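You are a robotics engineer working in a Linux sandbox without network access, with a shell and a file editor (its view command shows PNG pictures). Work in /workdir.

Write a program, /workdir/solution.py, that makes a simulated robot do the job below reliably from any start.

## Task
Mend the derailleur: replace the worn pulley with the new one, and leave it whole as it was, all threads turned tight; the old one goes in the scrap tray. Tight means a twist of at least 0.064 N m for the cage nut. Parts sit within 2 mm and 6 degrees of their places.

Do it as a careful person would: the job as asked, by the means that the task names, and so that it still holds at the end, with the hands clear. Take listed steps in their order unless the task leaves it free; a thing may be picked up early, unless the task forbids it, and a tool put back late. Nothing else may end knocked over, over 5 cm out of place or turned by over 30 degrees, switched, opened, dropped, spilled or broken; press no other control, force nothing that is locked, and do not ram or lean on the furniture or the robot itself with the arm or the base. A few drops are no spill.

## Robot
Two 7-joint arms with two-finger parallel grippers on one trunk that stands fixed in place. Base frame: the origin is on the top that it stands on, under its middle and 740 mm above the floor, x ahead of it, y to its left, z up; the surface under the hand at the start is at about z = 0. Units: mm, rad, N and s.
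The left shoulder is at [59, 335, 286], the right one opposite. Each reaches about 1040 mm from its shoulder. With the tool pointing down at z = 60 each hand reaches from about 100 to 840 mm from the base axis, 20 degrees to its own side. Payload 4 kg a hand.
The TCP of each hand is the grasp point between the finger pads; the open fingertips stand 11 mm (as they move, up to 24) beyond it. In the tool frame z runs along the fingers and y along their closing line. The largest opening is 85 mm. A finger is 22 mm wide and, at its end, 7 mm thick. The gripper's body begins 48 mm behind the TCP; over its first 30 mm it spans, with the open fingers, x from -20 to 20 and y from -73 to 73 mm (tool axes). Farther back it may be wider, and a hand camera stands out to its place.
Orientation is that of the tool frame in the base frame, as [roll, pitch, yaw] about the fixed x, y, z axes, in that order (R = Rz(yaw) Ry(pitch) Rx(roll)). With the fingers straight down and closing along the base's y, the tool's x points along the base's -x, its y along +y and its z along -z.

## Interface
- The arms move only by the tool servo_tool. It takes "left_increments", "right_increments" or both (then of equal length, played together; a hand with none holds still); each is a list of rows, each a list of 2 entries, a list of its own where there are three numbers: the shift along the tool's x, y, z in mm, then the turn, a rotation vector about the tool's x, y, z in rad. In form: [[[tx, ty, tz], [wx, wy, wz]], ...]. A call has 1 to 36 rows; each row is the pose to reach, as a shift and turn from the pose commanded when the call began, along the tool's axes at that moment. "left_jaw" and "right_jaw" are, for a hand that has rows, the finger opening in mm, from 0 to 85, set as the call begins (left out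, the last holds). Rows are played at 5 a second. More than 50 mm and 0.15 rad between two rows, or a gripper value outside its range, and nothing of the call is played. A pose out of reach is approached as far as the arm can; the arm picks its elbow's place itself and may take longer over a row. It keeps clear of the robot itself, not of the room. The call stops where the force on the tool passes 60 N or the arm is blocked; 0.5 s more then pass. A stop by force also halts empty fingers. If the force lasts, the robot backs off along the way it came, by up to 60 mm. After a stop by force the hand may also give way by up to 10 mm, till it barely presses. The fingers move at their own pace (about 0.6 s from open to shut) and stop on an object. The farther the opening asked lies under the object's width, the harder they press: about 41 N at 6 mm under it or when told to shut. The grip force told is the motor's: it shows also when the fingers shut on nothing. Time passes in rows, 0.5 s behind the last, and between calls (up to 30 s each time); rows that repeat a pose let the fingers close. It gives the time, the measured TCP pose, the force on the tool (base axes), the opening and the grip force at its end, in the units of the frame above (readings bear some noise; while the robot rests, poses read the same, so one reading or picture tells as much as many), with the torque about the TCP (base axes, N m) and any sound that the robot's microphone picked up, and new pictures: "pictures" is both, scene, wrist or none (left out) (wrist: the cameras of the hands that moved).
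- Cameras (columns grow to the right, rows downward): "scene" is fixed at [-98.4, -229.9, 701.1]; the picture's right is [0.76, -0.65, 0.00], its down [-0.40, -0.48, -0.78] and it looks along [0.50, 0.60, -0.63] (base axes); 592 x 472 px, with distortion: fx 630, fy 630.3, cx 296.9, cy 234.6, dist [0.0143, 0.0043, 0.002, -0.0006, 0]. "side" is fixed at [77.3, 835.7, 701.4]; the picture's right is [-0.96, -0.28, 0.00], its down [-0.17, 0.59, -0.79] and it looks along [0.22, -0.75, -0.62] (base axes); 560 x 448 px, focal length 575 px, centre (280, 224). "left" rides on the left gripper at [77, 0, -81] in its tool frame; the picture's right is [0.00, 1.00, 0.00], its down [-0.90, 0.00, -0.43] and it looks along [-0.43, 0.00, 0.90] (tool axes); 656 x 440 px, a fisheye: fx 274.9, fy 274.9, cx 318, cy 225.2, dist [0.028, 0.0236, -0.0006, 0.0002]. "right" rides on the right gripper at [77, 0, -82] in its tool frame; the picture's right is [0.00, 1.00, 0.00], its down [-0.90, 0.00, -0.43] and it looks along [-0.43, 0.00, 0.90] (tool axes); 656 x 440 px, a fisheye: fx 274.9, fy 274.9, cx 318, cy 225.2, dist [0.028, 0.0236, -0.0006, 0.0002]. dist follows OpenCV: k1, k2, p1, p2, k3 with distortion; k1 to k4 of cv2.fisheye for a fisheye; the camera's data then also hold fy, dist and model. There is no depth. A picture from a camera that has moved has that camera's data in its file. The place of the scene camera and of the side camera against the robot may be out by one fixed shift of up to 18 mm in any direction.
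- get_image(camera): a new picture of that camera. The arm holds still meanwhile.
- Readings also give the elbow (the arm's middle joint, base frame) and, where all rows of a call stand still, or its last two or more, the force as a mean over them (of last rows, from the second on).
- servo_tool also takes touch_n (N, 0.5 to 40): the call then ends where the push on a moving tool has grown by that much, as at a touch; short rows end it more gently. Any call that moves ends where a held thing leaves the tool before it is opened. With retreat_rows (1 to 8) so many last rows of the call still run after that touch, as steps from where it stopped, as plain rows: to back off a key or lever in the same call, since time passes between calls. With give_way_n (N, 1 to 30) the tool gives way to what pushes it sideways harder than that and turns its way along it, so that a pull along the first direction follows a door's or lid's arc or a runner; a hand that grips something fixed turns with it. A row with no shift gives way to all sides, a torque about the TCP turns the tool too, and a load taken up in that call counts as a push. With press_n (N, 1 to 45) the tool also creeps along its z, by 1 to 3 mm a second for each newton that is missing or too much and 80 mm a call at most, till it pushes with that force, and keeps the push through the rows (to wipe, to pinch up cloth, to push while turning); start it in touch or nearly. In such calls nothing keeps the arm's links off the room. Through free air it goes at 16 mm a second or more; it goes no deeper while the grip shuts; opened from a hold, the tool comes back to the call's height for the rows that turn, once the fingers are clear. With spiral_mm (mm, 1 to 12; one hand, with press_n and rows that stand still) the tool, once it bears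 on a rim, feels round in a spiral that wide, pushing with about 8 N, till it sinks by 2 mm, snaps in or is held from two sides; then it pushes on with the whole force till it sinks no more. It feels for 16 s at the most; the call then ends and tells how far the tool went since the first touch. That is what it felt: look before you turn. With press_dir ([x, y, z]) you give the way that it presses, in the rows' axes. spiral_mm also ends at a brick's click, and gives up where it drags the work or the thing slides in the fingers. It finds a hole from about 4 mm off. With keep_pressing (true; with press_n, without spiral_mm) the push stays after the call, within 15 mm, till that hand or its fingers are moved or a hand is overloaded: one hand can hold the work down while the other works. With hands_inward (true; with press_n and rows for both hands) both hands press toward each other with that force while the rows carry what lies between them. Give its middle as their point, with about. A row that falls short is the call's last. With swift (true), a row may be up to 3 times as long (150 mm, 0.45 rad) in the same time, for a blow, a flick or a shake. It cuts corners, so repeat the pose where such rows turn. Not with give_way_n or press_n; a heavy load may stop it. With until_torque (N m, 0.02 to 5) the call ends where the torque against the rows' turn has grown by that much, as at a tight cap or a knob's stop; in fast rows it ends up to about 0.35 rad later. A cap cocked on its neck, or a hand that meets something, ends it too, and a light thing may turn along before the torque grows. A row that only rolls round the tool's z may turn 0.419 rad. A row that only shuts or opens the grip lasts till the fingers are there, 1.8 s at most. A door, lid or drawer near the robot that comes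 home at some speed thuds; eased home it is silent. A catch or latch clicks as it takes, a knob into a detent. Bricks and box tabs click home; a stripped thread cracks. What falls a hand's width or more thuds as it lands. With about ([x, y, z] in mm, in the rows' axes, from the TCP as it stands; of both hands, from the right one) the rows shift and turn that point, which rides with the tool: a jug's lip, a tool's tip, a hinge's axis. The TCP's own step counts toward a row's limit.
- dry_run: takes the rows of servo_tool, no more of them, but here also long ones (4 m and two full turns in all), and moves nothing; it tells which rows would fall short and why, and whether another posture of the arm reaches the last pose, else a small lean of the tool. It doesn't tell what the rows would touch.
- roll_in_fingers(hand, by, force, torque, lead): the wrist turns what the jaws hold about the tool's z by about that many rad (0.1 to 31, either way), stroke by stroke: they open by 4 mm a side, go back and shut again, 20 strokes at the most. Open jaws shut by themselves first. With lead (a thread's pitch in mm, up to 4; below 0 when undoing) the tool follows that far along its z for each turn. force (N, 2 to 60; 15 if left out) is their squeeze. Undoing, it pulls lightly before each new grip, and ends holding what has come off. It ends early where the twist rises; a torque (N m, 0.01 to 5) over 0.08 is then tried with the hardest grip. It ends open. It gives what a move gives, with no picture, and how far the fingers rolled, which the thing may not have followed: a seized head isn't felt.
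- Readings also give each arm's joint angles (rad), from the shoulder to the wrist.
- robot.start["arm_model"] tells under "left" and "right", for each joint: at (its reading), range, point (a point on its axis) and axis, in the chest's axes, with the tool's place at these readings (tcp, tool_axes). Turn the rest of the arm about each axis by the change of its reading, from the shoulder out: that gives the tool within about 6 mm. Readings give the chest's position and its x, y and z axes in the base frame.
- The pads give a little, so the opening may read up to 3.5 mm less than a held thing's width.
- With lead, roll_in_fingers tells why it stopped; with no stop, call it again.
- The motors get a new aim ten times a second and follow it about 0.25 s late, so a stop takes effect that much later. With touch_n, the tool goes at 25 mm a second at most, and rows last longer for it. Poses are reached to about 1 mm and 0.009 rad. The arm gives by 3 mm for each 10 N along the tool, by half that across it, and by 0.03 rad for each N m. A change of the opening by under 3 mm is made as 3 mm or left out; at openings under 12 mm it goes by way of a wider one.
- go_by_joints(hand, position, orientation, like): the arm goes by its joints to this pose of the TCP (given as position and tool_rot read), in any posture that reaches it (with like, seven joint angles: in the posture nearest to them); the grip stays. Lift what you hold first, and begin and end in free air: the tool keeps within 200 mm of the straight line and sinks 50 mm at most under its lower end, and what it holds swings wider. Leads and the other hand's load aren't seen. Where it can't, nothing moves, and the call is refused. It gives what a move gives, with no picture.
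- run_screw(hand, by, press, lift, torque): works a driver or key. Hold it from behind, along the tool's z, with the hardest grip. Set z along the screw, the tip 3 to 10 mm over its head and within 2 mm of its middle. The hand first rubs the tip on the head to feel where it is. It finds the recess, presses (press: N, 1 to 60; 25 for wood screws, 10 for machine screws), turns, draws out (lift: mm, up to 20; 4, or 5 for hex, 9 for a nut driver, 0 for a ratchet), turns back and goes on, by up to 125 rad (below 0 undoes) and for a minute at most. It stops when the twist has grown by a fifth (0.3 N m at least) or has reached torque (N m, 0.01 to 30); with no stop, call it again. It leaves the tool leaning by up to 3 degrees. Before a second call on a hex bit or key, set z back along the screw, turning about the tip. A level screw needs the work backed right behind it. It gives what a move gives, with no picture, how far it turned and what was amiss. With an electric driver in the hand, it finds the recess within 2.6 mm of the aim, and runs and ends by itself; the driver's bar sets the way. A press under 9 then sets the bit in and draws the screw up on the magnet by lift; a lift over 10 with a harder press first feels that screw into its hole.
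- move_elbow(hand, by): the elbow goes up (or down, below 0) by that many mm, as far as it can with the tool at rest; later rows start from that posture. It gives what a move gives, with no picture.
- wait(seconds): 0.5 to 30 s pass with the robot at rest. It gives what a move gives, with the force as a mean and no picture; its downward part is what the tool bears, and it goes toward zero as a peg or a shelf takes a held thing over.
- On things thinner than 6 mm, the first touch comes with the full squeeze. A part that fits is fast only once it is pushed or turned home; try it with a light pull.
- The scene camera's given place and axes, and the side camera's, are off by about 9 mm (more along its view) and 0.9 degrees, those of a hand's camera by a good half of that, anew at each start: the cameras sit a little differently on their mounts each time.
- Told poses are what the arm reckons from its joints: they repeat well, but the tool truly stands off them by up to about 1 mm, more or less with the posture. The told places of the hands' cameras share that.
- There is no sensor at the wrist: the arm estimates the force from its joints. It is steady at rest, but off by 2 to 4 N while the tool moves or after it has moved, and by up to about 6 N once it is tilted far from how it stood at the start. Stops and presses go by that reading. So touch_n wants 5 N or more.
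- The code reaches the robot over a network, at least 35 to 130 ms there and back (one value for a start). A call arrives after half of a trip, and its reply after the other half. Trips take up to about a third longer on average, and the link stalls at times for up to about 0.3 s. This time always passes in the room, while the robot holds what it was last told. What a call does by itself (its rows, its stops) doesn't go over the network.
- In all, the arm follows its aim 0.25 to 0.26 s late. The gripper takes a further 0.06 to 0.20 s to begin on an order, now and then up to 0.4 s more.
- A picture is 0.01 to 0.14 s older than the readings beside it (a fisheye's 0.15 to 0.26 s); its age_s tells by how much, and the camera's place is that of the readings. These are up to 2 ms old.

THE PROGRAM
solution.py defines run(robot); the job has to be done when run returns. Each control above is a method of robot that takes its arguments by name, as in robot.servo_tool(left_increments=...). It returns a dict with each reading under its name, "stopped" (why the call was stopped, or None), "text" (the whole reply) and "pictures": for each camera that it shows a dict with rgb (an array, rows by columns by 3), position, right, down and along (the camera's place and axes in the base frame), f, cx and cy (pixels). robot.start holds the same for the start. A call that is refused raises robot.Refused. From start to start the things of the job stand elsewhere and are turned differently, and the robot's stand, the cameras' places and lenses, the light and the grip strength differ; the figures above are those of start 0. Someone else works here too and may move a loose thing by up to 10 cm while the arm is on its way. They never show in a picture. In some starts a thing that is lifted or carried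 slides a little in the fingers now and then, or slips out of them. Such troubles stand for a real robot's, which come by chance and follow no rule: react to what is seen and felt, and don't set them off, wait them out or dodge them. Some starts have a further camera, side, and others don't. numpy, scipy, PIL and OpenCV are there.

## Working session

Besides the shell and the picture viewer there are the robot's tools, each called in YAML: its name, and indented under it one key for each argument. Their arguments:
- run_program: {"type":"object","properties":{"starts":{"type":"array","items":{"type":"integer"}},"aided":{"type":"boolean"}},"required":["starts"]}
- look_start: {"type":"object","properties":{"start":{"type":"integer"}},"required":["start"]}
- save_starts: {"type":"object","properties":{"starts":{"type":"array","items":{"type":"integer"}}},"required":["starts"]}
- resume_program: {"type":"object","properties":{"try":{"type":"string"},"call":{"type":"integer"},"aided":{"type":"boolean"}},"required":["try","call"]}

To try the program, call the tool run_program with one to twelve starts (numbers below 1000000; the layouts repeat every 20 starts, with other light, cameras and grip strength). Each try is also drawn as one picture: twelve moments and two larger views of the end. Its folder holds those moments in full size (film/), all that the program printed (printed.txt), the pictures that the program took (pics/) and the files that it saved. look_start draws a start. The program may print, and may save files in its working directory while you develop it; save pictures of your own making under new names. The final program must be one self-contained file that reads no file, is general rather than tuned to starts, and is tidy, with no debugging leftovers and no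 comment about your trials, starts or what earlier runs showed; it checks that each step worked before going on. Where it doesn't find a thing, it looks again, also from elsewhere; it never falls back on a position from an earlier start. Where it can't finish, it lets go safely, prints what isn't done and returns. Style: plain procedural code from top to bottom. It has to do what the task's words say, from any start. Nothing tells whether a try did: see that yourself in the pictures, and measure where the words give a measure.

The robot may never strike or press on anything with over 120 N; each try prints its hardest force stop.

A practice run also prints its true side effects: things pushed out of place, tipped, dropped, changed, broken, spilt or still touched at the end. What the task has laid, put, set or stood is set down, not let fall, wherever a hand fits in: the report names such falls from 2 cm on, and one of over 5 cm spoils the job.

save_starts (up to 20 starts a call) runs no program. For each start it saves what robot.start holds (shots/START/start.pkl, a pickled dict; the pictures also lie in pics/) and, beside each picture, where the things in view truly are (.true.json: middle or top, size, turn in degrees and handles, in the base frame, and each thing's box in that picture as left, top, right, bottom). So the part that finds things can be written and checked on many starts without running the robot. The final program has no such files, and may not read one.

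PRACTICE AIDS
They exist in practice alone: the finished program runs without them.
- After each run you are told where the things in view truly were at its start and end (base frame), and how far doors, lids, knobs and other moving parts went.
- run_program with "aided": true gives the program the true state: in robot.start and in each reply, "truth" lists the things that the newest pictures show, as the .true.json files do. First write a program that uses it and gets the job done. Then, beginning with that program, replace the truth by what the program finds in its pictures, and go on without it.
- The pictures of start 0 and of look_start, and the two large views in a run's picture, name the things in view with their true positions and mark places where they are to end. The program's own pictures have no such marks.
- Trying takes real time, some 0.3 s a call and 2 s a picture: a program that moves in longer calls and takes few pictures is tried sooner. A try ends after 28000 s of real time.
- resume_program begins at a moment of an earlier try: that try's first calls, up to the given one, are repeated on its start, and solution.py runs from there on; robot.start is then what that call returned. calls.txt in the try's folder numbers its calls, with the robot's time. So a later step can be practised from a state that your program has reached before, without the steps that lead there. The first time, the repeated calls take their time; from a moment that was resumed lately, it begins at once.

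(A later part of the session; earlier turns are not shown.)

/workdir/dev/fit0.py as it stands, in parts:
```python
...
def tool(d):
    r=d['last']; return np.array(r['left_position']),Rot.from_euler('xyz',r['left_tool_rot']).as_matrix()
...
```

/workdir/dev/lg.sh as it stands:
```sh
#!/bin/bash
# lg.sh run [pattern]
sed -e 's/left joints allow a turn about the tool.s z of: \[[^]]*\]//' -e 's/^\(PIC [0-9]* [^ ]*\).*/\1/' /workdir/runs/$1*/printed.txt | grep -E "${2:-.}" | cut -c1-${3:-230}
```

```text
truly, at the start (base frame, mm): dust shield middle [315.0, 332.0, 88.0], turned -90.0 degrees; pulley middle [205.0, 180.0, 21.0], turned -90.0 degrees; dust shield middle [315.0, 268.0, 88.0], turned -90.0 degrees; pulley middle [315.0, 268.0, 82.0], turned -90.0 degrees; outer cage plate middle [315.0, 300.0, 92.0], turned -90.0 degrees; cage nut middle [315.0, 332.0, 98.0], turned -90.0 degrees; cage nut middle [315.0, 268.0, 98.0], turned -90.0 degrees; worn pulley middle [315.0, 332.0, 82.0], turned -90.0 degrees; scrap tray top [325.0, 142.0, 13.0], turned -90.0 degrees; pedal cage frame middle [385.0, -5.0, 65.0], turned -90.0 degrees; scrap tray middle [325.0, 142.0, 22.0], turned -90.0 degrees; tread block middle [390.0, -102.0, 53.0], turned -90.0 degrees; derailleur leaflet middle [565.0, 298.0, 133.0], turned -88.0 degrees; outer end plate middle [315.0, -5.0, 20.0], turned -90.0 degrees; tread block middle [310.0, -102.0, 53.0], turned -90.0 degrees; black dust cap middle [248.0, -5.0, 22.0], turned -90.0 degrees
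truly, at the end (base frame, mm): dust shield middle [315.0, 332.0, 88.0], turned -90.0 degrees; pulley middle [205.0, 180.0, 21.0], turned -90.0 degrees; dust shield middle [315.0, 268.0, 88.0], turned -90.0 degrees; pulley middle [315.0, 268.0, 82.0], turned -90.0 degrees; outer cage plate middle [315.0, 300.0, 92.0], turned -90.0 degrees; cage nut middle [315.0, 332.0, 98.0], turned -90.0 degrees; cage nut middle [315.0, 268.0, 98.0], turned -90.0 degrees; worn pulley middle [315.0, 332.0, 82.0], turned -90.0 degrees; scrap tray top [325.0, 142.0, 13.0], turned -90.0 degrees; scrap tray middle [325.0, 142.0, 22.0], turned -90.0 degrees; pedal cage frame middle [385.0, -5.0, 65.0], turned -90.0 degrees; derailleur stand middle [315.0, 295.0, 56.0], turned -90.0 degrees; outer end plate middle [315.0, -5.0, 20.0], turned -90.0 degrees; black dust cap middle [248.0, -5.0, 22.0], turned -90.0 degrees; brass block nut middle [190.0, 25.0, 21.0], turned -90.0 degrees; derailleur board middle [300.0, 300.0, 11.0], turned -90.0 degrees
end
    calibrate(job)
    ~~~~~~~~~^^^^^
  File "solution.py", line 465, in calibrate
    raise Failed("the cage nuts were not seen")
<run_path>.Failed: the cage nuts were not seen

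PIC 7 dbg_failure/look dust_shield[315, 332, 88]/-90.0/0 pulley[205, 180, 21]/-90.0/0 dust_shield[315, 268, 88]/-90.0/0 pulley[315, 268, 82]/-90.0/0 outer_cage_plate[315, 300, 92]/-90.0/0 cage_nut[315, 332, 98]/-90.0/0 cage_nut[315, 268, 98]/-90.0/0 worn_pulley[315, 332, 82]/-90.0/0 scrap_tray[325, 142, 13]/-90.0/None derailleur_stand[315, 295, 56]/-90.0/0 scrap_tray[325, 142, 22]/-90.0/0
  38.5 rt29 dbg_failure/set_jaw p[314.7 242.2 145.5] e[ 0.   0.3 -0.1] F[0.0, -0.4, 0.2] Tz0.04 w85.2/0.1 left joints allow a turn about the tool's z of: [6.283, -1.222]
  40.1 rt30 dbg_failure/surveys/look_at/fly/move p[314.9 317.1 259. ] e[-0.1  0.1  0.4] F[0.5, 0.3, -0.3] Tz-0.16 w85.2/0.0 left joints allow a turn about the tool's z of: [4.712, -1.396]
  40.9 rt31 dbg_failure/surveys/look_at/fly p[315.1 316.4 258.6] e[ 0.1 -0.6  0. ] F[0.1, 0.3, -0.4] Tz-0.15 w85.2/0.1 
PIC 8 dbg_failure/surveys/look_at/look dust_shield[315, 332, 88]/-90.0/0 pulley[205, 180, 21]/-90.0/0 dust_shield[315, 268, 88]/-90.0/0 pulley[315, 268, 82]/-90.0/0 outer_cage_plate[315, 300, 92]/-90.0/0 cage_nut[315, 332, 98]/-90.0/0 cage_nut[315, 268, 98]/-90.0/0 worn_pulley[315, 332, 82]/-90.0/0 scrap_tray[325, 142, 13]/-90.0/None derailleur_stand[315, 295, 56]/-90.0/0 scrap_tray[325, 142, 22]/-90.0/0
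  44.1 rt33 dbg_failure/surveys/look_at/fly/move p[314.  146.3 258.5] e[-0.2 -0.7 -0.1] F[0.7, 0.1, 0.4] Tz0.0 w85.2/0.0 left joints allow a turn about the tool's z of: [5.236, -0.873]
  45.0 rt34 dbg_failure/surveys/look_at/fly p[314.1 146.8 258.8] e[-0.1 -0.2  0.2] F[0.6, 0.1, 0.5] Tz-0.01 w85.2/0.1 
PIC 9 dbg_failure/surveys/look_at/look dust_shield[315, 332, 88]/-90.0/0 pulley[205, 180, 21]/-90.0/0 dust_shield[315, 268, 88]/-90.0/0 pulley[315, 268, 82]/-90.0/0 outer_cage_plate[315, 300, 92]/-90.0/0 cage_nut[315, 332, 98]/-90.0/0 cage_nut[315, 268, 98]/-90.0/0 worn_pulley[315, 332, 82]/-90.0/0 scrap_tray[325, 142, 13]/-90.0/None scrap_tray[325, 142, 22]/-90.0/0 derailleur_stand[315, 295, 56]/-90.0/0
  47.0 rt36 let_go/set_jaw p[314.2 146.8 258.7] e[ 0.  -0.2  0.1] F[0.5, 0.1, 0.5] Tz-0.02 w85.2/0.0 left joints allow a turn about the tool's z of: [5.236, -0.873]
  47.9 rt37 let_go/move p[314.1 146.8 258.7] e[-0.1 -0.2  0.1] F[0.5, 0.1, 0.5] Tz-0.02 w85.2/0.0 left joints allow a turn about the tool's z of: [5.236, -0.873]

start 9: the program crashed; ended at 816 s after 500 calls; force stops 0; side effects: dr wheel is still touched; picture: runs/016_start9/film.png
truly, at the start (base frame, mm): dust shield middle [365.0, 332.0, 88.0], turned -90.0 degrees; pulley middle [255.0, 180.0, 21.0], turned -90.0 degrees; dust shield middle [365.0, 268.0, 88.0], turned -90.0 degrees; pulley middle [365.0, 268.0, 82.0], turned -90.0 degrees; outer cage plate middle [365.0, 300.0, 92.0], turned -90.0 degrees; cage nut middle [365.0, 332.0, 98.0], turned -90.0 degrees; cage nut middle [365.0, 268.0, 98.0], turned -90.0 degrees; worn pulley middle [365.0, 332.0, 82.0], turned -90.0 degrees; scrap tray top [375.0, 142.0, 13.0], turned -90.0 degrees; pedal cage frame middle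 [435.0, -5.0, 65.0], turned -90.0 degrees; derailleur leaflet middle [612.0, 334.0, 133.0], turned -89.0 degrees; tread block middle [360.0, -102.0, 53.0], turned -90.0 degrees; outer end plate middle [365.0, -5.0, 20.0], turned -90.0 degrees; black dust cap middle [298.0, -5.0, 22.0], turned -90.0 degrees; tread block middle [440.0, -102.0, 53.0], turned -90.0 degrees; chrome barrel middle [295.0, -102.0, 52.0], turned -90.0 degrees
truly, at the end (base frame, mm): dust shield middle [384.0, 211.0, 11.0], turned 62.0 degrees; dust shield middle [286.0, 451.0, 11.0], turned -91.0 degrees; pulley middle [364.0, 149.0, 241.0], turned -33.0 degrees; dust shield middle [365.0, 268.0, 88.0], turned -90.0 degrees; pulley middle [365.0, 267.0, 82.0], turned -90.0 degrees; outer cage plate middle [338.0, 443.0, 11.0], turned -90.0 degrees; cage nut middle [406.0, 400.0, 14.0], turned 149.0 degrees; cage nut middle [452.0, 391.0, 14.0], turned 150.0 degrees; worn pulley middle [379.0, 138.0, 17.0], turned 179.0 degrees; scrap tray top [375.0, 142.0, 13.0], turned -90.0 degrees; scrap tray middle [375.0, 142.0, 22.0], turned -90.0 degrees; pedal cage frame middle [435.0, -5.0, 65.0], turned -90.0 degrees; derailleur stand middle [365.0, 295.0, 56.0], turned -90.0 degrees; outer end plate middle [365.0, -5.0, 20.0], turned -90.0 degrees; black dust cap middle [298.0, -5.0, 22.0], turned -90.0 degrees; brass block nut middle [240.0, 25.0, 21.0], turned -90.0 degrees
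 17]/179.0/0 scrap_tray[375, 142, 13]/-90.0/None derailleur_stand[365, 295, 56]/-90.0/0 scrap_tray[375, 142, 22]/-90.0/0
  808.1 rt1211 dbg_failure/surveys/look_at/fly/move p[364.5 331.5 146. ] e[-0.4  0.  -0.1] F[-0.5, 1.1, 1.2] Tz-0.2 w43.7/31.3 left joints allow a turn about the tool's z of: [6.109, -2.967]
  809.5 rt1213 dbg_failure/surveys/look_at/fly/move p[364.3 319.  259.6] e[0.  0.4 0.5] F[0.2, 2.4, 1.1] Tz-0.16 w43.7/31.6 left joints allow a turn about the tool's z of: [4.538, -1.396]
  810.4 rt1213 dbg_failure/surveys/look_at/fly p[364.  319.  259.2] e[-0.3  0.4  0.1] F[-0.1, 2.7, 0.2] Tz-0.05 w43.7/31.6 
PIC 49 dbg_failure/surveys/look_at/look dust_shield[286, 451, 11]/-91.0/0 pulley[364, 319, 241]/-33.0/0 dust_shield[365, 268, 88]/-90.0/0 pulley[365, 267, 82]/-90.0/0 outer_cage_plate[338, 443, 11]/-90.0/0 cage_nut[406, 400, 14]/149.0/0 cage_nut[452, 391, 14]/150.0/0 worn_pulley[379, 138, 17]/179.0/0 scrap_tray[375, 142, 13]/-90.0/None derailleur_stand[365, 295, 56]/-90.0/0 scrap_tray[375, 142, 22]/-90.0/0
  813.5 rt1217 dbg_failure/surveys/look_at/fly/move p[363.3 148.6 258.5] e[-0.4  0.  -0.6] F[0.6, 1.9, -0.6] Tz0.02 w43.7/31.2 left joints allow a turn about the tool's z of: [5.236, -1.047]
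  814.4 rt1217 dbg_failure/surveys/look_at/fly p[363.3 149.  258.7] e[-0.4  0.4 -0.4] F[0.6, 1.8, -0.7] Tz0.02 w43.7/31.7 
PIC 50 dbg_failure/surveys/look_at/look dust_shield[384, 211, 11]/62.0/180 dust_shield[286, 451, 11]/-91.0/0 pulley[364, 149, 241]/-33.0/0 dust_shield[365, 268, 88]/-90.0/0 pulley[365, 267, 82]/-90.0/0 outer_cage_plate[338, 443, 11]/-90.0/0 cage_nut[406, 400, 14]/149.0/0 cage_nut[452, 391, 14]/150.0/0 worn_pulley[379, 138, 17]/179.0/0 scrap_tray[375, 142, 13]/-90.0/None scrap_tray[375, 142, 22]/-90.0/0 derailleur_stand[365, 295, 56]/-90.0/0
Traceback (most recent call last):
  File "solution.py", line 993, in run
    let_go(job)
    ~~~~~~^^^^^
  File "solution.py", line 957, in let_go
    park(job)
    ~~~~^^^^^
  File "solution.py", line 725, in park
    place, yaw = free_spot(job, part, job.held.lean)
                 ~~~~~~~~~^^^^^^^^^^^^^^^^^^^^^^^^^^
  File "solution.py", line 654, in free_spot
    raise Failed("there is no free spot for the " + part.name)
<run_path>.Failed: there is no free spot for the new pulley

start 10: the program ran to its end; ended at 860 s after 428 calls; force stops 0; side effects: none; picture: runs/016_start10/film.png
truly, at the start (base frame, mm): dust shield middle [365.0, 432.0, 88.0], turned -90.0 degrees; pulley middle [255.0, 280.0, 21.0], turned -90.0 degrees; dust shield middle [365.0, 368.0, 88.0], turned -90.0 degrees; pulley middle [365.0, 368.0, 82.0], turned -90.0 degrees; outer cage plate middle [365.0, 400.0, 92.0], turned -90.0 degrees; cage nut middle [365.0, 432.0, 98.0], turned -90.0 degrees; cage nut middle [365.0, 368.0, 98.0], turned -90.0 degrees; worn pulley middle [365.0, 432.0, 82.0], turned -90.0 degrees; scrap tray top [375.0, 242.0, 13.0], turned -90.0 degrees; tread block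 middle [360.0, -2.0, 53.0], turned -90.0 degrees; tread block middle [440.0, -2.0, 53.0], turned -90.0 degrees; pedal cage frame middle [435.0, 95.0, 65.0], turned -90.0 degrees; chrome barrel middle [295.0, -2.0, 52.0], turned -90.0 degrees; outer end plate middle [365.0, 95.0, 20.0], turned -90.0 degrees; black dust cap middle [298.0, 95.0, 22.0], turned -90.0 degrees; block board middle [340.0, 60.0, 14.0], turned -90.0 degrees
truly, at the end (base frame, mm): dust shield middle [364.0, 431.0, 88.0], turned -91.0 degrees; pulley middle [364.0, 432.0, 82.0], turned 0.0 degrees; dust shield middle [365.0, 367.0, 88.0], turned -89.0 degrees; pulley middle [365.0, 367.0, 82.0], turned -89.0 degrees; outer cage plate middle [364.0, 399.0, 92.0], turned -90.0 degrees; cage nut middle [364.0, 431.0, 98.0], turned 1.0 degrees; cage nut middle [280.0, 491.0, 14.0], turned 90.0 degrees; worn pulley middle [373.0, 239.0, 17.0], turned 180.0 degrees; scrap tray top [375.0, 242.0, 13.0], turned -90.0 degrees; scrap tray middle [375.0, 242.0, 22.0], turned -90.0 degrees; pedal cage frame middle [435.0, 95.0, 65.0], turned -90.0 degrees; derailleur stand middle [364.0, 395.0, 56.0], turned -89.0 degrees; outer end plate middle [365.0, 95.0, 20.0], turned -90.0 degrees; black dust cap middle [298.0, 95.0, 22.0], turned -90.0 degrees; brass block nut middle [240.0, 125.0, 21.0], turned -90.0 degrees; derailleur board middle [350.0, 400.0, 11.0], turned -90.0 degrees
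 tool's z of: [3.142, -5.934] | hardest press of base, trunk or arm so far: 91 N
  850.7 rt1854 dbg_failure/surveys/look_at/fly/move p[363.6 417.2 259. ] e[ 0.2 -1.1  0.4] F[-1.1, 0.2, -0.4] Tz-0.08 w28.4/0.2 left joints allow a turn about the tool's z of: [5.76, -1.745] | hardest press of base, trunk or arm so far: 91 N
  851.6 rt1854 dbg_failure/surveys/look_at/fly p[363.4 418.6 258.3] e[-0.   0.3 -0.3] F[-0.8, -0.4, -0.3] Tz-0.08 w28.4/0.0 hardest press of base, trunk or arm so far: 91 N
  852.7 rt1854 dbg_failure/surveys/look_at/look p[363.4 418.6 258.4] e[-0.   0.3 -0.2] F[-0.8, -0.4, -0.1] Tz-0.09 w28.4/0.1 hardest press of base, trunk or arm so far: 91 N
PIC 37 dbg_failure/surveys/look_at/look dust_shield[364, 431, 88]/-91.0/0 pulley[364, 432, 82]/0.0/0 dust_shield[365, 367, 88]/-89.0/0 pulley[365, 367, 82]/-89.0/0 outer_cage_plate[364, 399, 92]/-90.0/0 cage_nut[364, 431, 98]/1.0/0 cage_nut[280, 491, 14]/90.0/0 worn_pulley[373, 239, 17]/180.0/0 scrap_tray[375, 242, 13]/-90.0/None derailleur_stand[364, 395, 56]/-89.0/0 scrap_tray[375, 242, 22]/-90.0/0
  855.4 rt1856 dbg_failure/surveys/look_at/fly/move p[363.8 248.4 258.5] e[ 0.   0.1 -0.1] F[-1.7, 2.3, 0.5] Tz-0.05 w28.4/0.1 left joints allow a turn about the tool's z of: [6.283, -1.047] | hardest press of base, trunk or arm so far: 91 N
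  856.5 rt1856 dbg_failure/surveys/look_at/fly p[363.5 249.1 258.5] e[-0.3  0.8 -0.1] F[-1.2, 1.8, 0.5] Tz-0.11 w28.4/0.0 hardest press of base, trunk or arm so far: 91 N
  857.6 rt1857 dbg_failure/surveys/look_at/look p[363.6 249.1 258.4] e[-0.2  0.8 -0.2] F[-1.2, 1.8, 0.4] Tz-0.11 w28.4/0.0 hardest press of base, trunk or arm so far: 91 N
PIC 38 dbg_failure/surveys/look_at/look dust_shield[364, 431, 88]/-91.0/0 pulley[364, 432, 82]/0.0/0 dust_shield[365, 367, 88]/-89.0/0 pulley[365, 367, 82]/-89.0/0 outer_cage_plate[364, 399, 92]/-90.0/0 cage_nut[364, 431, 98]/1.0/0 cage_nut[280, 491, 14]/90.0/0 worn_pulley[373, 239, 17]/180.0/0 scrap_tray[375, 242, 13]/-90.0/None scrap_tray[375, 242, 22]/-90.0/0 derailleur_stand[364, 395, 56]/-89.0/0
  858.8 rt1858 let_go/set_jaw p[363.5 249.1 258.4] e[-0.3  0.8 -0.2] F[-1.2, 1.8, 0.4] Tz-0.12 w37.6/0.1 left joints allow a turn about the tool's z of: [6.283, -1.222] | hardest press of base, trunk or arm so far: 91 N
  859.6 rt1858 let_go/move p[363.5 249.1 258.4] e[-0.3  0.8 -0.2] F[-1.3, 1.8, 0.4] Tz-0.11 w37.6/0.1 left joints allow a turn about the tool's z of: [6.283, -1.222] | hardest press of base, trunk or arm so far: 91 N

start 11: the program ran to its end; ended at 849 s after 483 calls; force stops 0; side effects: none; picture: runs/016_start11/film.png
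truly, at the start (base frame, mm): dust shield middle [315.0, 432.0, 77.0], turned -90.0 degrees; dust shield middle [315.0, 432.0, 88.0], turned -90.0 degrees; pulley middle [205.0, 280.0, 21.0], turned -90.0 degrees; dust shield middle [315.0, 368.0, 77.0], turned -90.0 degrees; dust shield middle [315.0, 368.0, 88.0], turned -90.0 degrees; pulley middle [315.0, 368.0, 82.0], turned -90.0 degrees; outer cage plate middle [315.0, 400.0, 92.0], turned -90.0 degrees; cage nut middle [315.0, 432.0, 98.0], turned -90.0 degrees; cage nut middle [315.0, 368.0, 98.0], turned -90.0 degrees; worn pulley middle [315.0, 432.0, 82.0], turned -90.0 degrees; scrap tray top [325.0, 242.0, 13.0], turned -90.0 degrees; tread block middle [390.0, -2.0, 53.0], turned -90.0 degrees; tread block middle [310.0, -2.0, 53.0], turned -90.0 degrees; pedal cage frame middle [385.0, 95.0, 65.0], turned -90.0 degrees; chrome barrel middle [245.0, -2.0, 52.0], turned -90.0 degrees; derailleur leaflet middle [563.0, 399.0, 133.0], turned -90.0 degrees
truly, at the end (base frame, mm): dust shield middle [315.0, 433.0, 77.0], turned -90.0 degrees; dust shield middle [315.0, 433.0, 88.0], turned -89.0 degrees; pulley middle [315.0, 433.0, 82.0], turned -1.0 degrees; dust shield middle [315.0, 369.0, 88.0], turned -90.0 degrees; pulley middle [315.0, 369.0, 82.0], turned -90.0 degrees; outer cage plate middle [315.0, 401.0, 92.0], turned -89.0 degrees; cage nut middle [315.0, 433.0, 98.0], turned 1.0 degrees; cage nut middle [315.0, 369.0, 98.0], turned -1.0 degrees; worn pulley middle [328.0, 239.0, 17.0], turned -179.0 degrees; scrap tray top [326.0, 242.0, 13.0], turned -90.0 degrees; derailleur stand middle [315.0, 397.0, 56.0], turned -90.0 degrees; derailleur board middle [301.0, 400.0, 11.0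], turned -90.0 degrees; scrap tray middle [326.0, 242.0, 22.0], turned -90.0 degrees; derailleur leaflet middle [563.0, 399.0, 133.0], turned -90.0 degrees; pedal cage frame middle [385.0, 95.0, 65.0], turned -90.0 degrees; outer end plate middle [315.0, 95.0, 20.0], turned -90.0 degrees
of: [2.618, -6.283]
  810.0 rt1719 handle/put_on/screw_down/set_jaw p[315.3 369.7 119.5] e[0.7 0.2 0.5] F[0.3, 2.0, 0.1] Tz-0.13 w21.1/0.1 left joints allow a turn about the tool's z of: [2.618, -6.283]
  813.6 rt1721 handle/put_on/screw_down/spin p[314.9 367.9 119.8] e[ 0.3 -1.6  0.8] F[-1.2, 0.9, -0.7] Tz-0.21 w21.1/0.2 left joints allow a turn about the tool's z of: [6.283, -2.793]
  829.0 rt1775 handle/put_on/screw_down p[314.7 369.3 119.2] e[ 0.1 -0.2  0.2] F[-0.5, 3.2, -3.0] Tz-0.09 w19.1/0.1 fingers rolled: 2.129 | strokes: 3 | stopped: the twist at the wrist rose to the torque asked for
## turned 39.17556062505277
  840.0 rt1814 handle/put_on/screw_down p[314.8 369.5 119. ] e[ 0.1  0.2 -0.2] F[-2.3, 1.3, -1.3] Tz-0.08 w19.1/0.1 fingers rolled: 0.0 | strokes: 2 | stopped: the twist at the wrist rose to the torque asked for
## turned 39.17556062505277
  841.4 rt1814 handle/put_on/screw_down/feel/move p[314.8 369.6 133.2] e[0.  0.1 0.2] F[-1.2, 1.8, -1.8] Tz-0.07 w19.1/0.1 left joints allow a turn about the tool's z of: [5.585, -4.014]
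  842.2 rt1815 sight_stand/look_at/fly/move p[314.3 370.  145.8] e[-0.5  0.5  0. ] F[-1.6, 1.3, -2.3] Tz0.0 w19.1/0.0 left joints allow a turn about the tool's z of: [4.014, -4.014]
  843.8 rt1816 sight_stand/look_at/fly/move p[315.3 349.3 145.9] e[ 0.3 -0.2  0.1] F[-0.5, 1.6, 0.7] Tz-0.03 w84.7/0.0 left joints allow a turn about the tool's z of: [4.538, -3.316]
  844.6 rt1816 sight_stand/look_at/fly p[315.1 349.7 145.9] e[0.1 0.2 0.1] F[-0.4, 2.0, 0.6] Tz-0.02 w84.7/0.0 
PIC 38 sight_stand/look_at/look dust_shield[315, 433, 77]/-90.0/0 dust_shield[315, 433, 88]/-89.0/0 pulley[315, 433, 82]/-1.0/0 dust_shield[315, 369, 77]/-90.0/0 dust_shield[315, 369, 88]/-90.0/0 pulley[315, 369, 82]/-90.0/0 outer_cage_plate[315, 401, 92]/-89.0/0 cage_nut[315, 433, 98]/1.0/0 cage_nut[315, 369, 98]/-1.0/0 worn_pulley[328, 239, 17]/-179.0/0 scrap_tray[326, 242, 13]/-90.0/None derailleur_stand[315, 397, 56]/-90.0/0 scrap_tray[326, 242, 22]/-90.0/0
   fit 38 1 sight_stand/match [314.85 400.05  29.16] -1.574 score 0.78
   fit 38 2 sight_stand/match [314.66 401.29  29.16] -1.573 score 0.75
The derailleur is mended.
  846.7 rt1818 let_go/set_jaw p[315.1 349.7 145.9] e[0.1 0.2 0.1] F[-0.4, 2.2, 0.4] Tz-0.02 w84.7/0.0 left joints allow a turn about the tool's z of: [4.712, -3.316]
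  848.5 rt1819 let_go/move p[314.8 349.3 259.3] e[-0.2 -0.2  0.5] F[-0.3, 2.6, -0.5] Tz-0.1 w84.7/0.0 left joints allow a turn about the tool's z of: [6.109, -1.396]

start 12: the program ran to its end; ended at 551 s after 353 calls; force stops 0; side effects: none; picture: runs/016_start12/film.png
truly, at the start (base frame, mm): dust shield middle [365.0, 332.0, 77.0], turned -90.0 degrees; dust shield middle [365.0, 332.0, 88.0], turned -90.0 degrees; pulley middle [255.0, 180.0, 21.0], turned -90.0 degrees; dust shield middle [365.0, 268.0, 88.0], turned -90.0 degrees; pulley middle [365.0, 268.0, 82.0], turned -90.0 degrees; outer cage plate middle [365.0, 300.0, 92.0], turned -90.0 degrees; cage nut middle [365.0, 332.0, 98.0], turned -90.0 degrees; cage nut middle [365.0, 268.0, 98.0], turned -90.0 degrees; worn pulley middle [365.0, 332.0, 82.0], turned -90.0 degrees; scrap tray top [375.0, 142.0, 13.0], turned -90.0 degrees; pedal cage frame middle [435.0, -5.0, 65.0], turned -90.0 degrees; outer end plate middle [365.0, -5.0, 20.0], turned -90.0 degrees; tread block middle [360.0, -102.0, 53.0], turned -90.0 degrees; black dust cap middle [298.0, -5.0, 22.0], turned -90.0 degrees; scrap tray middle [375.0, 142.0, 22.0], turned -90.0 degrees; tread block middle [440.0, -102.0, 53.0], turned -90.0 degrees
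truly, at the end (base frame, mm): dust shield middle [365.0, 331.0, 76.0], turned -90.0 degrees; dust shield middle [365.0, 331.0, 87.0], turned -91.0 degrees; pulley middle [365.0, 331.0, 82.0], turned -83.0 degrees; dust shield middle [365.0, 267.0, 87.0], turned -90.0 degrees; pulley middle [365.0, 267.0, 82.0], turned -90.0 degrees; outer cage plate middle [370.0, 300.0, 101.0], turned -90.0 degrees; cage nut middle [406.0, 399.0, 14.0], turned 91.0 degrees; cage nut middle [452.0, 392.0, 14.0], turned 152.0 degrees; worn pulley middle [378.0, 139.0, 17.0], turned -180.0 degrees; scrap tray top [375.0, 142.0, 13.0], turned -90.0 degrees; scrap tray middle [375.0, 142.0, 22.0], turned -90.0 degrees; pedal cage frame middle [435.0, -5.0, 65.0], turned -90.0 degrees; derailleur stand middle [365.0, 295.0, 56.0], turned -90.0 degrees; outer end plate middle [365.0, -5.0, 20.0], turned -90.0 degrees; black dust cap middle [298.0, -5.0, 22.0], turned -90.0 degrees; brass block nut middle [240.0, 25.0, 21.0], turned -90.0 degrees
ath>.Failed: the hand cannot get at the cage plate

PIC 33 dbg_failure/look dust_shield[365, 331, 76]/-90.0/0 dust_shield[365, 331, 87]/-91.0/0 pulley[365, 331, 82]/-83.0/0 dust_shield[365, 267, 87]/-90.0/0 pulley[365, 267, 82]/-90.0/0 outer_cage_plate[370, 300, 101]/-90.0/63 cage_nut[406, 399, 14]/91.0/0 cage_nut[452, 392, 14]/152.0/0 worn_pulley[378, 139, 17]/-180.0/0 scrap_tray[375, 142, 13]/-90.0/None derailleur_stand[365, 295, 56]/-90.0/0 scrap_tray[375, 142, 22]/-90.0/0
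  541.8 rt927 dbg_failure/set_jaw p[364.8 319.1 259.1] e[-0.3  0.  -0.1] F[-1.0, 0.3, -1.6] Tz-0.04 w34.0/0.1 left joints allow a turn about the tool's z of: [4.538, -2.793]
  542.6 rt927 dbg_failure/surveys/look_at/fly/move p[364.8 319.1 259.1] e[-0.3  0.  -0.1] F[-0.9, 0.3, -1.6] Tz-0.03 w34.0/0.0 left joints allow a turn about the tool's z of: [4.538, -2.793]
  543.5 rt928 dbg_failure/surveys/look_at/fly p[364.8 319.  259.1] e[-0.3 -0.1 -0.1] F[-0.8, 0.3, -1.5] Tz-0.04 w34.0/0.0 
PIC 34 dbg_failure/surveys/look_at/look dust_shield[365, 331, 76]/-90.0/0 dust_shield[365, 331, 87]/-91.0/0 pulley[365, 331, 82]/-83.0/0 dust_shield[365, 267, 87]/-90.0/0 pulley[365, 267, 82]/-90.0/0 outer_cage_plate[370, 300, 101]/-90.0/63 cage_nut[406, 399, 14]/91.0/0 cage_nut[452, 392, 14]/152.0/0 worn_pulley[378, 139, 17]/-180.0/0 scrap_tray[375, 142, 13]/-90.0/None derailleur_stand[365, 295, 56]/-90.0/0 scrap_tray[375, 142, 22]/-90.0/0
  547.1 rt930 dbg_failure/surveys/look_at/fly/move p[364.9 149.2 258.7] e[-0.1  0.1 -0.5] F[0.7, 0.7, 1.0] Tz-0.03 w34.0/0.0 left joints allow a turn about the tool's z of: [5.061, -2.269]
  547.9 rt930 dbg_failure/surveys/look_at/fly p[365.  149.2 258.8] e[-0.   0.1 -0.4] F[0.7, 0.6, 1.0] Tz-0.02 w34.0/0.1 
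PIC 35 dbg_failure/surveys/look_at/look dust_shield[365, 331, 76]/-90.0/0 dust_shield[365, 331, 87]/-91.0/0 pulley[365, 331, 82]/-83.0/0 dust_shield[365, 267, 87]/-90.0/0 pulley[365, 267, 82]/-90.0/0 outer_cage_plate[370, 300, 101]/-90.0/63 cage_nut[406, 399, 14]/91.0/0 cage_nut[452, 392, 14]/152.0/0 worn_pulley[378, 139, 17]/-180.0/0 scrap_tray[375, 142, 13]/-90.0/None scrap_tray[375, 142, 22]/-90.0/0 derailleur_stand[365, 295, 56]/-90.0/0
  550.0 rt932 let_go/set_jaw p[365.  149.2 258.8] e[-0.   0.1 -0.4] F[0.7, 0.8, 1.0] Tz-0.01 w42.8/0.0 left joints allow a turn about the tool's z of: [5.061, -2.269]
  550.7 rt932 let_go/move p[365.  149.2 258.8] e[-0.   0.1 -0.4] F[0.6, 0.6, 1.0] Tz-0.01 w42.8/0.0 left joints allow a turn about the tool's z of: [5.061, -2.269]

start 13: the program crashed; ended at 337 s after 206 calls; force stops 0; side effects: dr plate is still touched; picture: runs/016_start13/film.png
truly, at the start (base frame, mm): dust shield middle [365.0, 282.0, 77.0], turned -90.0 degrees; dust shield middle [365.0, 282.0, 88.0], turned -90.0 degrees; pulley middle [255.0, 130.0, 21.0], turned -90.0 degrees; pulley middle [365.0, 218.0, 82.0], turned -90.0 degrees; outer cage plate middle [365.0, 250.0, 92.0], turned -90.0 degrees; cage nut middle [365.0, 282.0, 98.0], turned -90.0 degrees; cage nut middle [365.0, 218.0, 98.0], turned -90.0 degrees; worn pulley middle [365.0, 282.0, 82.0], turned -90.0 degrees; scrap tray top [375.0, 92.0, 13.0], turned -90.0 degrees; scrap tray middle [375.0, 92.0, 22.0], turned -90.0 degrees; pedal cage frame middle [435.0, -55.0, 65.0], turned -90.0 degrees; outer end plate middle [365.0, -55.0, 20.0], turned -90.0 degrees; black dust cap middle [298.0, -55.0, 22.0], turned -90.0 degrees; brass block nut middle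 [240.0, -25.0, 21.0], turned -90.0 degrees; derailleur stand middle [365.0, 245.0, 56.0], turned -90.0 degrees; tread block middle [360.0, -152.0, 53.0], turned -90.0 degrees
truly, at the end (base frame, mm): dust shield middle [364.0, 281.0, 77.0], turned -90.0 degrees; dust shield middle [364.0, 281.0, 88.0], turned -90.0 degrees; pulley middle [255.0, 129.0, 21.0], turned -90.0 degrees; dust shield middle [364.0, 217.0, 88.0], turned -90.0 degrees; pulley middle [364.0, 217.0, 82.0], turned -90.0 degrees; outer cage plate middle [365.0, 99.0, 237.0], turned -90.0 degrees; cage nut middle [430.0, 346.0, 14.0], turned 150.0 degrees; cage nut middle [338.0, 398.0, 14.0], turned 150.0 degrees; worn pulley middle [364.0, 281.0, 82.0], turned -90.0 degrees; scrap tray top [375.0, 91.0, 13.0], turned -90.0 degrees; scrap tray middle [375.0, 91.0, 22.0], turned -90.0 degrees; pedal cage frame middle [435.0, -55.0, 65.0], turned -90.0 degrees; derailleur stand middle [364.0, 245.0, 56.0], turned -90.0 degrees; outer end plate middle [365.0, -55.0, 20.0], turned -90.0 degrees; black dust cap middle [298.0, -55.0, 22.0], turned -90.0 degrees; brass block nut middle [240.0, -25.0, 21.0], turned -90.0 degrees
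364, 281, 82]/-90.0/0 scrap_tray[375, 91, 13]/-90.0/None derailleur_stand[364, 245, 56]/-90.0/0 scrap_tray[375, 91, 22]/-90.0/0
  329.2 rt668 dbg_failure/surveys/look_at/fly/move p[363.4 249.2 146.2] e[-0.5  0.4  0.1] F[-0.3, 0.1, -0.1] Tz0.06 w16.0/25.5 left joints allow a turn about the tool's z of: [6.283, -2.793]
  330.5 rt669 dbg_failure/surveys/look_at/fly/move p[363.6 268.1 259.3] e[0.  0.2 0.2] F[-0.4, -0.1, -0.1] Tz0.08 w16.0/25.4 left joints allow a turn about the tool's z of: [4.712, -2.618]
  331.3 rt670 dbg_failure/surveys/look_at/fly p[363.6 268.1 259.4] e[0.  0.2 0.3] F[-0.6, -0.2, 0.1] Tz0.09 w16.0/25.6 
PIC 20 dbg_failure/surveys/look_at/look dust_shield[364, 281, 77]/-90.0/0 dust_shield[364, 281, 88]/-90.0/0 pulley[255, 129, 21]/-90.0/0 pulley[364, 217, 82]/-90.0/0 outer_cage_plate[364, 269, 237]/-90.0/0 cage_nut[430, 346, 14]/150.0/0 cage_nut[338, 398, 14]/150.0/0 worn_pulley[364, 281, 82]/-90.0/0 scrap_tray[375, 91, 13]/-90.0/None derailleur_stand[364, 245, 56]/-90.0/0 scrap_tray[375, 91, 22]/-90.0/0
  334.1 rt675 dbg_failure/surveys/look_at/fly/move p[364.6  97.6 259.1] e[-0.3 -0.3  0. ] F[-1.5, -0.6, -0.6] Tz0.08 w16.0/26.6 left joints allow a turn about the tool's z of: [5.236, -2.094]
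  335.0 rt676 dbg_failure/surveys/look_at/fly p[364.8  97.8 259. ] e[-0.1 -0.1 -0.1] F[-1.7, -0.9, -0.7] Tz0.14 w16.0/25.9 
PIC 21 dbg_failure/surveys/look_at/look dust_shield[364, 281, 77]/-90.0/0 dust_shield[364, 281, 88]/-90.0/0 pulley[255, 129, 21]/-90.0/0 dust_shield[364, 217, 88]/-90.0/0 pulley[364, 217, 82]/-90.0/0 outer_cage_plate[365, 99, 237]/-90.0/0 cage_nut[430, 346, 14]/150.0/0 cage_nut[338, 398, 14]/150.0/0 worn_pulley[364, 281, 82]/-90.0/0 scrap_tray[375, 91, 13]/-90.0/None scrap_tray[375, 91, 22]/-90.0/0 derailleur_stand[364, 245, 56]/-90.0/0
Traceback (most recent call last):
  File "solution.py", line 993, in run
    let_go(job)
    ~~~~~~^^^^^
  File "solution.py", line 957, in let_go
    park(job)
    ~~~~^^^^^
  File "solution.py", line 725, in park
    place, yaw = free_spot(job, part, job.held.lean)
                 ~~~~~~~~~^^^^^^^^^^^^^^^^^^^^^^^^^^
  File "solution.py", line 654, in free_spot
    raise Failed("there is no free spot for the " + part.name)
<run_path>.Failed: there is no free spot for the cage plate

start 15: the program ran to its end; ended at 361 s after 212 calls; force stops 0; side effects: none; picture: runs/016_start15/film.png
truly, at the start (base frame, mm): dust shield middle [365.0, 82.0, 88.0], turned -90.0 degrees; pulley middle [255.0, -70.0, 21.0], turned -90.0 degrees; pulley middle [365.0, 18.0, 82.0], turned -90.0 degrees; outer cage plate middle [365.0, 50.0, 92.0], turned -90.0 degrees; cage nut middle [365.0, 82.0, 98.0], turned -90.0 degrees; cage nut middle [365.0, 18.0, 98.0], turned -90.0 degrees; worn pulley middle [365.0, 82.0, 82.0], turned -90.0 degrees; scrap tray top [375.0, -108.0, 13.0], turned -90.0 degrees; pedal cage frame middle [435.0, -255.0, 65.0], turned -90.0 degrees; scrap tray middle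 [375.0, -108.0, 22.0], turned -90.0 degrees; outer end plate middle [365.0, -255.0, 20.0], turned -90.0 degrees; tread block middle [440.0, -352.0, 53.0], turned -90.0 degrees; tread block middle [360.0, -352.0, 53.0], turned -90.0 degrees; black dust cap middle [298.0, -255.0, 22.0], turned -90.0 degrees; derailleur stand middle [365.0, 45.0, 56.0], turned -90.0 degrees; derailleur leaflet middle [612.0, 16.0, 133.0], turned -91.0 degrees
truly, at the end (base frame, mm): dust shield middle [365.0, 81.0, 88.0], turned -92.0 degrees; pulley middle [255.0, -71.0, 21.0], turned -90.0 degrees; dust shield middle [365.0, 17.0, 88.0], turned -90.0 degrees; pulley middle [365.0, 17.0, 82.0], turned -90.0 degrees; outer cage plate middle [306.0, 138.0, 17.0], turned 173.0 degrees; cage nut middle [439.0, 138.0, 14.0], turned 149.0 degrees; cage nut middle [274.0, 140.0, 14.0], turned 149.0 degrees; worn pulley middle [365.0, 80.0, 82.0], turned -90.0 degrees; scrap tray top [375.0, -109.0, 13.0], turned -90.0 degrees; scrap tray middle [375.0, -109.0, 22.0], turned -90.0 degrees; pedal cage frame middle [435.0, -255.0, 65.0], turned -90.0 degrees; derailleur stand middle [365.0, 44.0, 56.0], turned -90.0 degrees; outer end plate middle [365.0, -255.0, 20.0], turned -90.0 degrees; black dust cap middle [298.0, -255.0, 22.0], turned -90.0 degrees; brass block nut middle [240.0, -225.0, 21.0], turned -90.0 degrees; derailleur board middle [350.0, 49.0, 11.0], turned -90.0 degrees
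File "solution.py", line 750, in choose_grip
    raise Failed("the hand cannot get at the " + part.name)
<run_path>.Failed: the hand cannot get at the cage plate

PIC 19 dbg_failure/look dust_shield[365, 81, 88]/-92.0/0 pulley[255, -71, 21]/-90.0/0 dust_shield[365, 17, 88]/-90.0/0 pulley[365, 17, 82]/-90.0/0 outer_cage_plate[306, 138, 17]/173.0/173 cage_nut[439, 138, 14]/149.0/0 cage_nut[274, 140, 14]/149.0/0 worn_pulley[365, 80, 82]/-90.0/0 scrap_tray[375, -109, 13]/-90.0/None derailleur_stand[365, 44, 56]/-90.0/0 scrap_tray[375, -109, 22]/-90.0/0
  353.0 rt694 dbg_failure/set_jaw p[364.5  66.1 259.1] e[-0.  -0.7 -0.2] F[1.2, 0.5, 0.7] Tz-0.04 w34.0/0.0 left joints allow a turn about the tool's z of: [5.236, -1.92]
  353.8 rt695 dbg_failure/surveys/look_at/fly/move p[364.5  66.1 259.1] e[-0.  -0.7 -0.2] F[1.3, 0.5, 0.6] Tz-0.05 w34.0/0.0 left joints allow a turn about the tool's z of: [5.236, -1.92]
  354.6 rt695 dbg_failure/surveys/look_at/fly p[364.9  66.5 259.3] e[ 0.4 -0.3  0. ] F[1.5, 0.7, 0.8] Tz-0.14 w34.0/0.0 
PIC 20 dbg_failure/surveys/look_at/look dust_shield[365, 81, 88]/-92.0/0 pulley[255, -71, 21]/-90.0/0 dust_shield[365, 17, 88]/-90.0/0 pulley[365, 17, 82]/-90.0/0 outer_cage_plate[306, 138, 17]/173.0/173 cage_nut[439, 138, 14]/149.0/0 cage_nut[274, 140, 14]/149.0/0 worn_pulley[365, 80, 82]/-90.0/0 scrap_tray[375, -109, 13]/-90.0/None derailleur_stand[365, 44, 56]/-90.0/0 scrap_tray[375, -109, 22]/-90.0/0
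  357.5 rt698 dbg_failure/surveys/look_at/fly/move p[ 363.2 -103.4  258.6] e[-0.2 -0.2 -0.7] F[0.6, 1.1, 0.1] Tz-0.03 w34.0/0.1 left joints allow a turn about the tool's z of: [5.585, -1.222]
  358.4 rt699 dbg_failure/surveys/look_at/fly p[ 363.6 -103.2  258.9] e[ 0.2  0.  -0.4] F[0.4, 0.0, 0.9] Tz0.0 w34.0/0.0 
PIC 21 dbg_failure/surveys/look_at/look dust_shield[365, 81, 88]/-92.0/0 pulley[255, -71, 21]/-90.0/0 dust_shield[365, 17, 88]/-90.0/0 pulley[365, 17, 82]/-90.0/0 outer_cage_plate[306, 138, 17]/173.0/173 cage_nut[439, 138, 14]/149.0/0 cage_nut[274, 140, 14]/149.0/0 worn_pulley[365, 80, 82]/-90.0/0 scrap_tray[375, -109, 13]/-90.0/None scrap_tray[375, -109, 22]/-90.0/0 derailleur_stand[365, 44, 56]/-90.0/0
  360.5 rt700 let_go/set_jaw p[ 363.5 -103.3  258.9] e[ 0.1 -0.1 -0.4] F[0.2, 0.0, 0.9] Tz0.0 w42.9/0.0 left joints allow a turn about the tool's z of: [5.585, -1.222]
  361.3 rt701 let_go/move p[ 363.5 -103.3  258.9] e[ 0.1 -0.1 -0.4] F[0.3, 0.1, 0.8] Tz-0.01 w42.9/0.2 left joints allow a turn about the tool's z of: [5.585, -1.222]
```

```bash
cd /workdir; for s in 3 4 5 6 7 9 10 11 12 13 15; do echo "== $s"; dev/lg.sh 016_start$s/ 'slipped|Not fin|left the|spiral |in hand|put on' 150 | sed 's/^## //' | tr '\n' ';' | cut -c1-1300; echo; done
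```

```text
== 3

== 4

== 5

== 6

== 7

== 9

== 10

== 11

== 12

== 13

== 15
sed: can't read /workdir/runs/016_start3/*/printed.txt: No such file or directory
sed: can't read /workdir/runs/016_start4/*/printed.txt: No such file or directory
sed: can't read /workdir/runs/016_start5/*/printed.txt: No such file or directory
sed: can't read /workdir/runs/016_start6/*/printed.txt: No such file or directory
sed: can't read /workdir/runs/016_start7/*/printed.txt: No such file or directory
sed: can't read /workdir/runs/016_start9/*/printed.txt: No such file or directory
sed: can't read /workdir/runs/016_start10/*/printed.txt: No such file or directory
sed: can't read /workdir/runs/016_start11/*/printed.txt: No such file or directory
sed: can't read /workdir/runs/016_start12/*/printed.txt: No such file or directory
sed: can't read /workdir/runs/016_start13/*/printed.txt: No such file or directory
sed: can't read /workdir/runs/016_start15/*/printed.txt: No such file or directory
```

```bash
cd /workdir; dev/lg.sh 016_start10/ . 260 | grep -n -m1 "hardest press"; dev/lg.sh 016_start10/ . 260 | awk '/hardest press/ && !f {f=NR} {a[NR]=$0} END{for(i=f-8;i<f+3;i++)print a[i]}'; dev/lg.sh 016_start10/ 'Failed|Not fin|Refused' 400
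```

```text
sed: can't read /workdir/runs/016_start10/*/printed.txt: No such file or directory
sed: can't read /workdir/runs/016_start10/*/printed.txt: No such file or directory
sed: can't read /workdir/runs/016_start10/*/printed.txt: No such file or directory
```

```bash
cd /workdir; cat > dev/lg.sh <<'E'
#!/bin/bash
# lg.sh run [pattern] [width]
d=/workdir/runs/$1; [ -d $d ] || d=$(ls -d /workdir/runs/$1* | head -1)
f=$d/log.txt; [ -f $f ] || f=$d/printed.txt
sed -e 's/left joints allow a turn about the tool.s z of: \[[^]]*\]//' -e 's/^\(PIC [0-9]* [^ ]*\).*/\1/' $f | grep -E "${2:-.}" | cut -c1-${3:-230}
E
for s in 3 4 5 6 7 9 10 11 12 13 15; do echo "== $s"; dev/lg.sh 016_start$s 'slipped|Not fin|## spiral |## in hand|## put on' 100 | sed 's/^## //; s/\(0\.[0-9][0-9]\)[0-9]*/\1/; s/\(\.[0-9][0-9]\)[0-9]*/\1/g;s/in hand /H /;s/cage //' | tr '\n' ';' | cut -c1-1000; echo; done
```

```text
== 3
H first nut [ 0.29 -0.17] 0.47;H second nut [-0.25  0.3 ] 0.55;Not finished: Failed('there is no free spot for the plate');

== 4
H first nut [-0.48 -0.24] 0.53;H second nut [ 0.17 -0.25] 0.57;H plate [ 0.68 -0.67] 0.78;H dust shield [ 0.64 -0.75] 0.69;H worn pulley [ 0.62 -0.4 ] 0.60;H new pulley [ 1.19 -0.13] 0.67;put on new pulley -1.30;H dust shield [-0.1  -0.29] 0.61;put on dust shield 0.50;H plate [-0.24 -0.19] 0.69;put on plate 0.35;H first nut [-0.03 -0.03] 0.54;put on first nut 0.15;H second nut [-0.03 -0.7 ] 0.63;put on second nut 0.15;

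== 5
H first nut [-0.18 -0.25] 0.60;H second nut [ 0.46 -0.38] 0.65;H plate [ 0.06 -0.67] 0.76;H dust shield [ 0.03 -0.35] 0.74;H worn pulley [ 0.96 -0.58] 0.64;H new pulley [ 0.17 -0.57] 0.67;put on new pulley 1.24;H dust shield [ 0.16 -0.57] 0.63;put on dust shield 4.20;spiral dust shield 0.50;H plate [ 0.41 -0.58] 0.70;put on plate 0.25;H first nut [ 0.59 -0.61] 0.67;put on first nut 0.55;H second nut [ 1.3  -0.61] 0.66;put on second nut -0.04;

== 6
H first nut [-0.12  0.5 ] 0.62;H second nut [0.15 0.38] 0.64;H plate [0.59 0.26] 0.74;H dust shield [-0.09 -0.31] 0.53;H worn pulley [0.44 0.3 ] 0.59;H new pulley [0.15 0.8 ] 0.62;put on new pulley 1.99;spiral new pulley 1.29;H dust shield [0.18 0.72] 0.62;put on dust shield 4.20;spiral dust shield 0.80;H plate [-0.94  0.56] 0.68;put on plate 0.45;H first nut [0.19 0.53] 0.59;put on first nut 0.75;H second nut [0.63 0.41] 0.65;put on second nut 0.75;

== 7
H first nut [0.89 0.92] 0.51;H second nut [-0.95  0.7 ] 0.53;H plate [0.09 0.42] 0.73;H dust shield [0.48 0.16] 0.65;H worn pulley [0.5  0.46] 0.60;H new pulley [0.38 0.82] 0.67;put on new pulley 0.20;H dust shield [0.19 0.49] 0.59;put on dust shield 0.30;H plate [0.66 0.28] 0.68;put on plate 0.15;H first nut [0.9 0.6] 0.53;put on first nut -0.24;H second nut [0.96 0.31] 0.58;put on second nut -0.14;

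== 9
H first nut [-1.63  0.3 ] 0.47;H second nut [-0.93  0.21] 0.43;H plate [ 0.9  -0.45] 0.68;H dust shield [-0.54 -0.26] 0.46;H worn pulley [-0.26 -0.29] 0.52;H new pulley [ 0.81 -0.69] 0.63;put on new pulley -1.95;H new pulley [1.42 0.07] 0.62;put on new pulley -4.95;H new pulley [ 6.67 -0.5 ] 0.32;H new pulley [-0.86 -0.7 ] 0.64;put on new pulley 11.35;spiral new pulley -2.74;H new pulley [-1.18  0.21] 0.64;put on new pulley -2.94;H new pulley [-0.65  0.14] 0.65;H new pulley [-0.58 -0.1 ] 0.60;put on new pulley 11.45;spiral new pulley -2.14;H new pulley [-0.39  0.13] 0.64;put on new pulley -2.54;H new pulley [-0.4   0.23] 0.61;H new pulley [0.25 0.03] 0.60;put on new pulley 8.45;spiral new pulley -5.54;H new pulley [3.44 0.48] 0.50;H new pulley [3.33 0.04] 0.51;H new pulley [-0.96 -0.31] 0.60;put on new pulley -2.34;H new pulley [-0.66 -0.06] 0.63;put on new pulley -2.44;Not finished: Failed('there is no free spot for the new pulley');

== 10
H first nut [0.09 0.14] 0.53;H second nut [-0.28  0.19] 0.48;H plate [0.81 0.18] 0.73;H dust shield [-0.08  0.3 ] 0.48;H worn pulley [0.65 0.05] 0.60;H new pulley [ 0.38 -0.15] 0.60;put on new pulley -0.94;H dust shield [0.41 0.09] 0.52;put on dust shield 2.70;spiral dust shield 1.00;H plate [-1.38 -0.05] 0.66;put on plate 0.05;H first nut [-0.94  0.37] 0.55;put on first nut 0.55;Not finished: Failed('the first nut did not come tight');

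== 11
H first nut [ 0.18 -0.02] 0.50;H second nut [ 0.85 -0.01] 0.48;H plate [ 0.52 -0.58] 0.68;H dust shield [ 0.52 -0.16] 0.54;H worn pulley [1.19 0.18] 0.62;H new pulley [ 1.91 -0.26] 0.56;put on new pulley -0.71;H dust shield [-0.14 -0.3 ] 0.54;put on dust shield 0.80;H plate [-0.05 -0.11] 0.67;put on plate 0.05;H first nut [1.84 0.01] 0.58;put on first nut 4.75;spiral first nut 0.15;H second nut [ 0.6  -0.18] 0.56;put on second nut 0.45;

== 12
H first nut [-0.24  0.02] 0.54;H second nut [-0.42  0.16] 0.57;H plate [-0.18 -0.22] 0.73;H dust shield [-0.14 -0.36] 0.58;H worn pulley [ 0.98 -0.2 ] 0.64;H new pulley [ 0.09 -0.02] 0.69;put on new pulley 0.98;H dust shield [ 0.57 -0.26] 0.62;put on dust shield 0.50;H plate [-1.08 -0.4 ] 0.57;The plate slipped out of the fingers.;Not finished: Failed('the hand cannot get at the plate');

== 13
H first nut [-0.8   0.07] 0.58;H second nut [-0.01 -0.06] 0.66;Not finished: Failed('there is no free spot for the plate');

== 15
H first nut [0.03 0.6 ] 0.60;H second nut [1.   0.68] 0.55;The plate slipped out of the fingers.;Not finished: Failed('the hand cannot get at the plate');
```

```bash
cd /workdir; dev/lg.sh 016_start10 . 260 | awk '/hardest press/ && !f {f=NR} {a[NR]=$0} END{for(i=f-8;i<f+3;i++)print a[i]}'; dev/lg.sh 016_start10 'Failed|Not fin|Refused' 400
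```

```text
  3.7 rt2 rest_right_arm p[396.8 484.7 296.1] e[-0.1  0.1 -0.2] F[0.0, -0.4, 0.3] Tz0.02 w85.2/0.1 right joints allow a turn about the tool's z of: [6.109, 0.0] | the right upper arm leant on something, up to 106 N | hardest press of base, trunk or arm so far:
   fit 0 1 find_stand/rectangles/match [765.7 573.2  29. ] 1.332 score 0.78
   fit 0 2 find_stand/rectangles/match [357.83 397.42  29.  ] 1.573 score 0.79
Not finished: Failed('the first cage nut did not come tight')
    raise Failed("the " + nut.name + " did not come tight")
<run_path>.Failed: the first cage nut did not come tight
```

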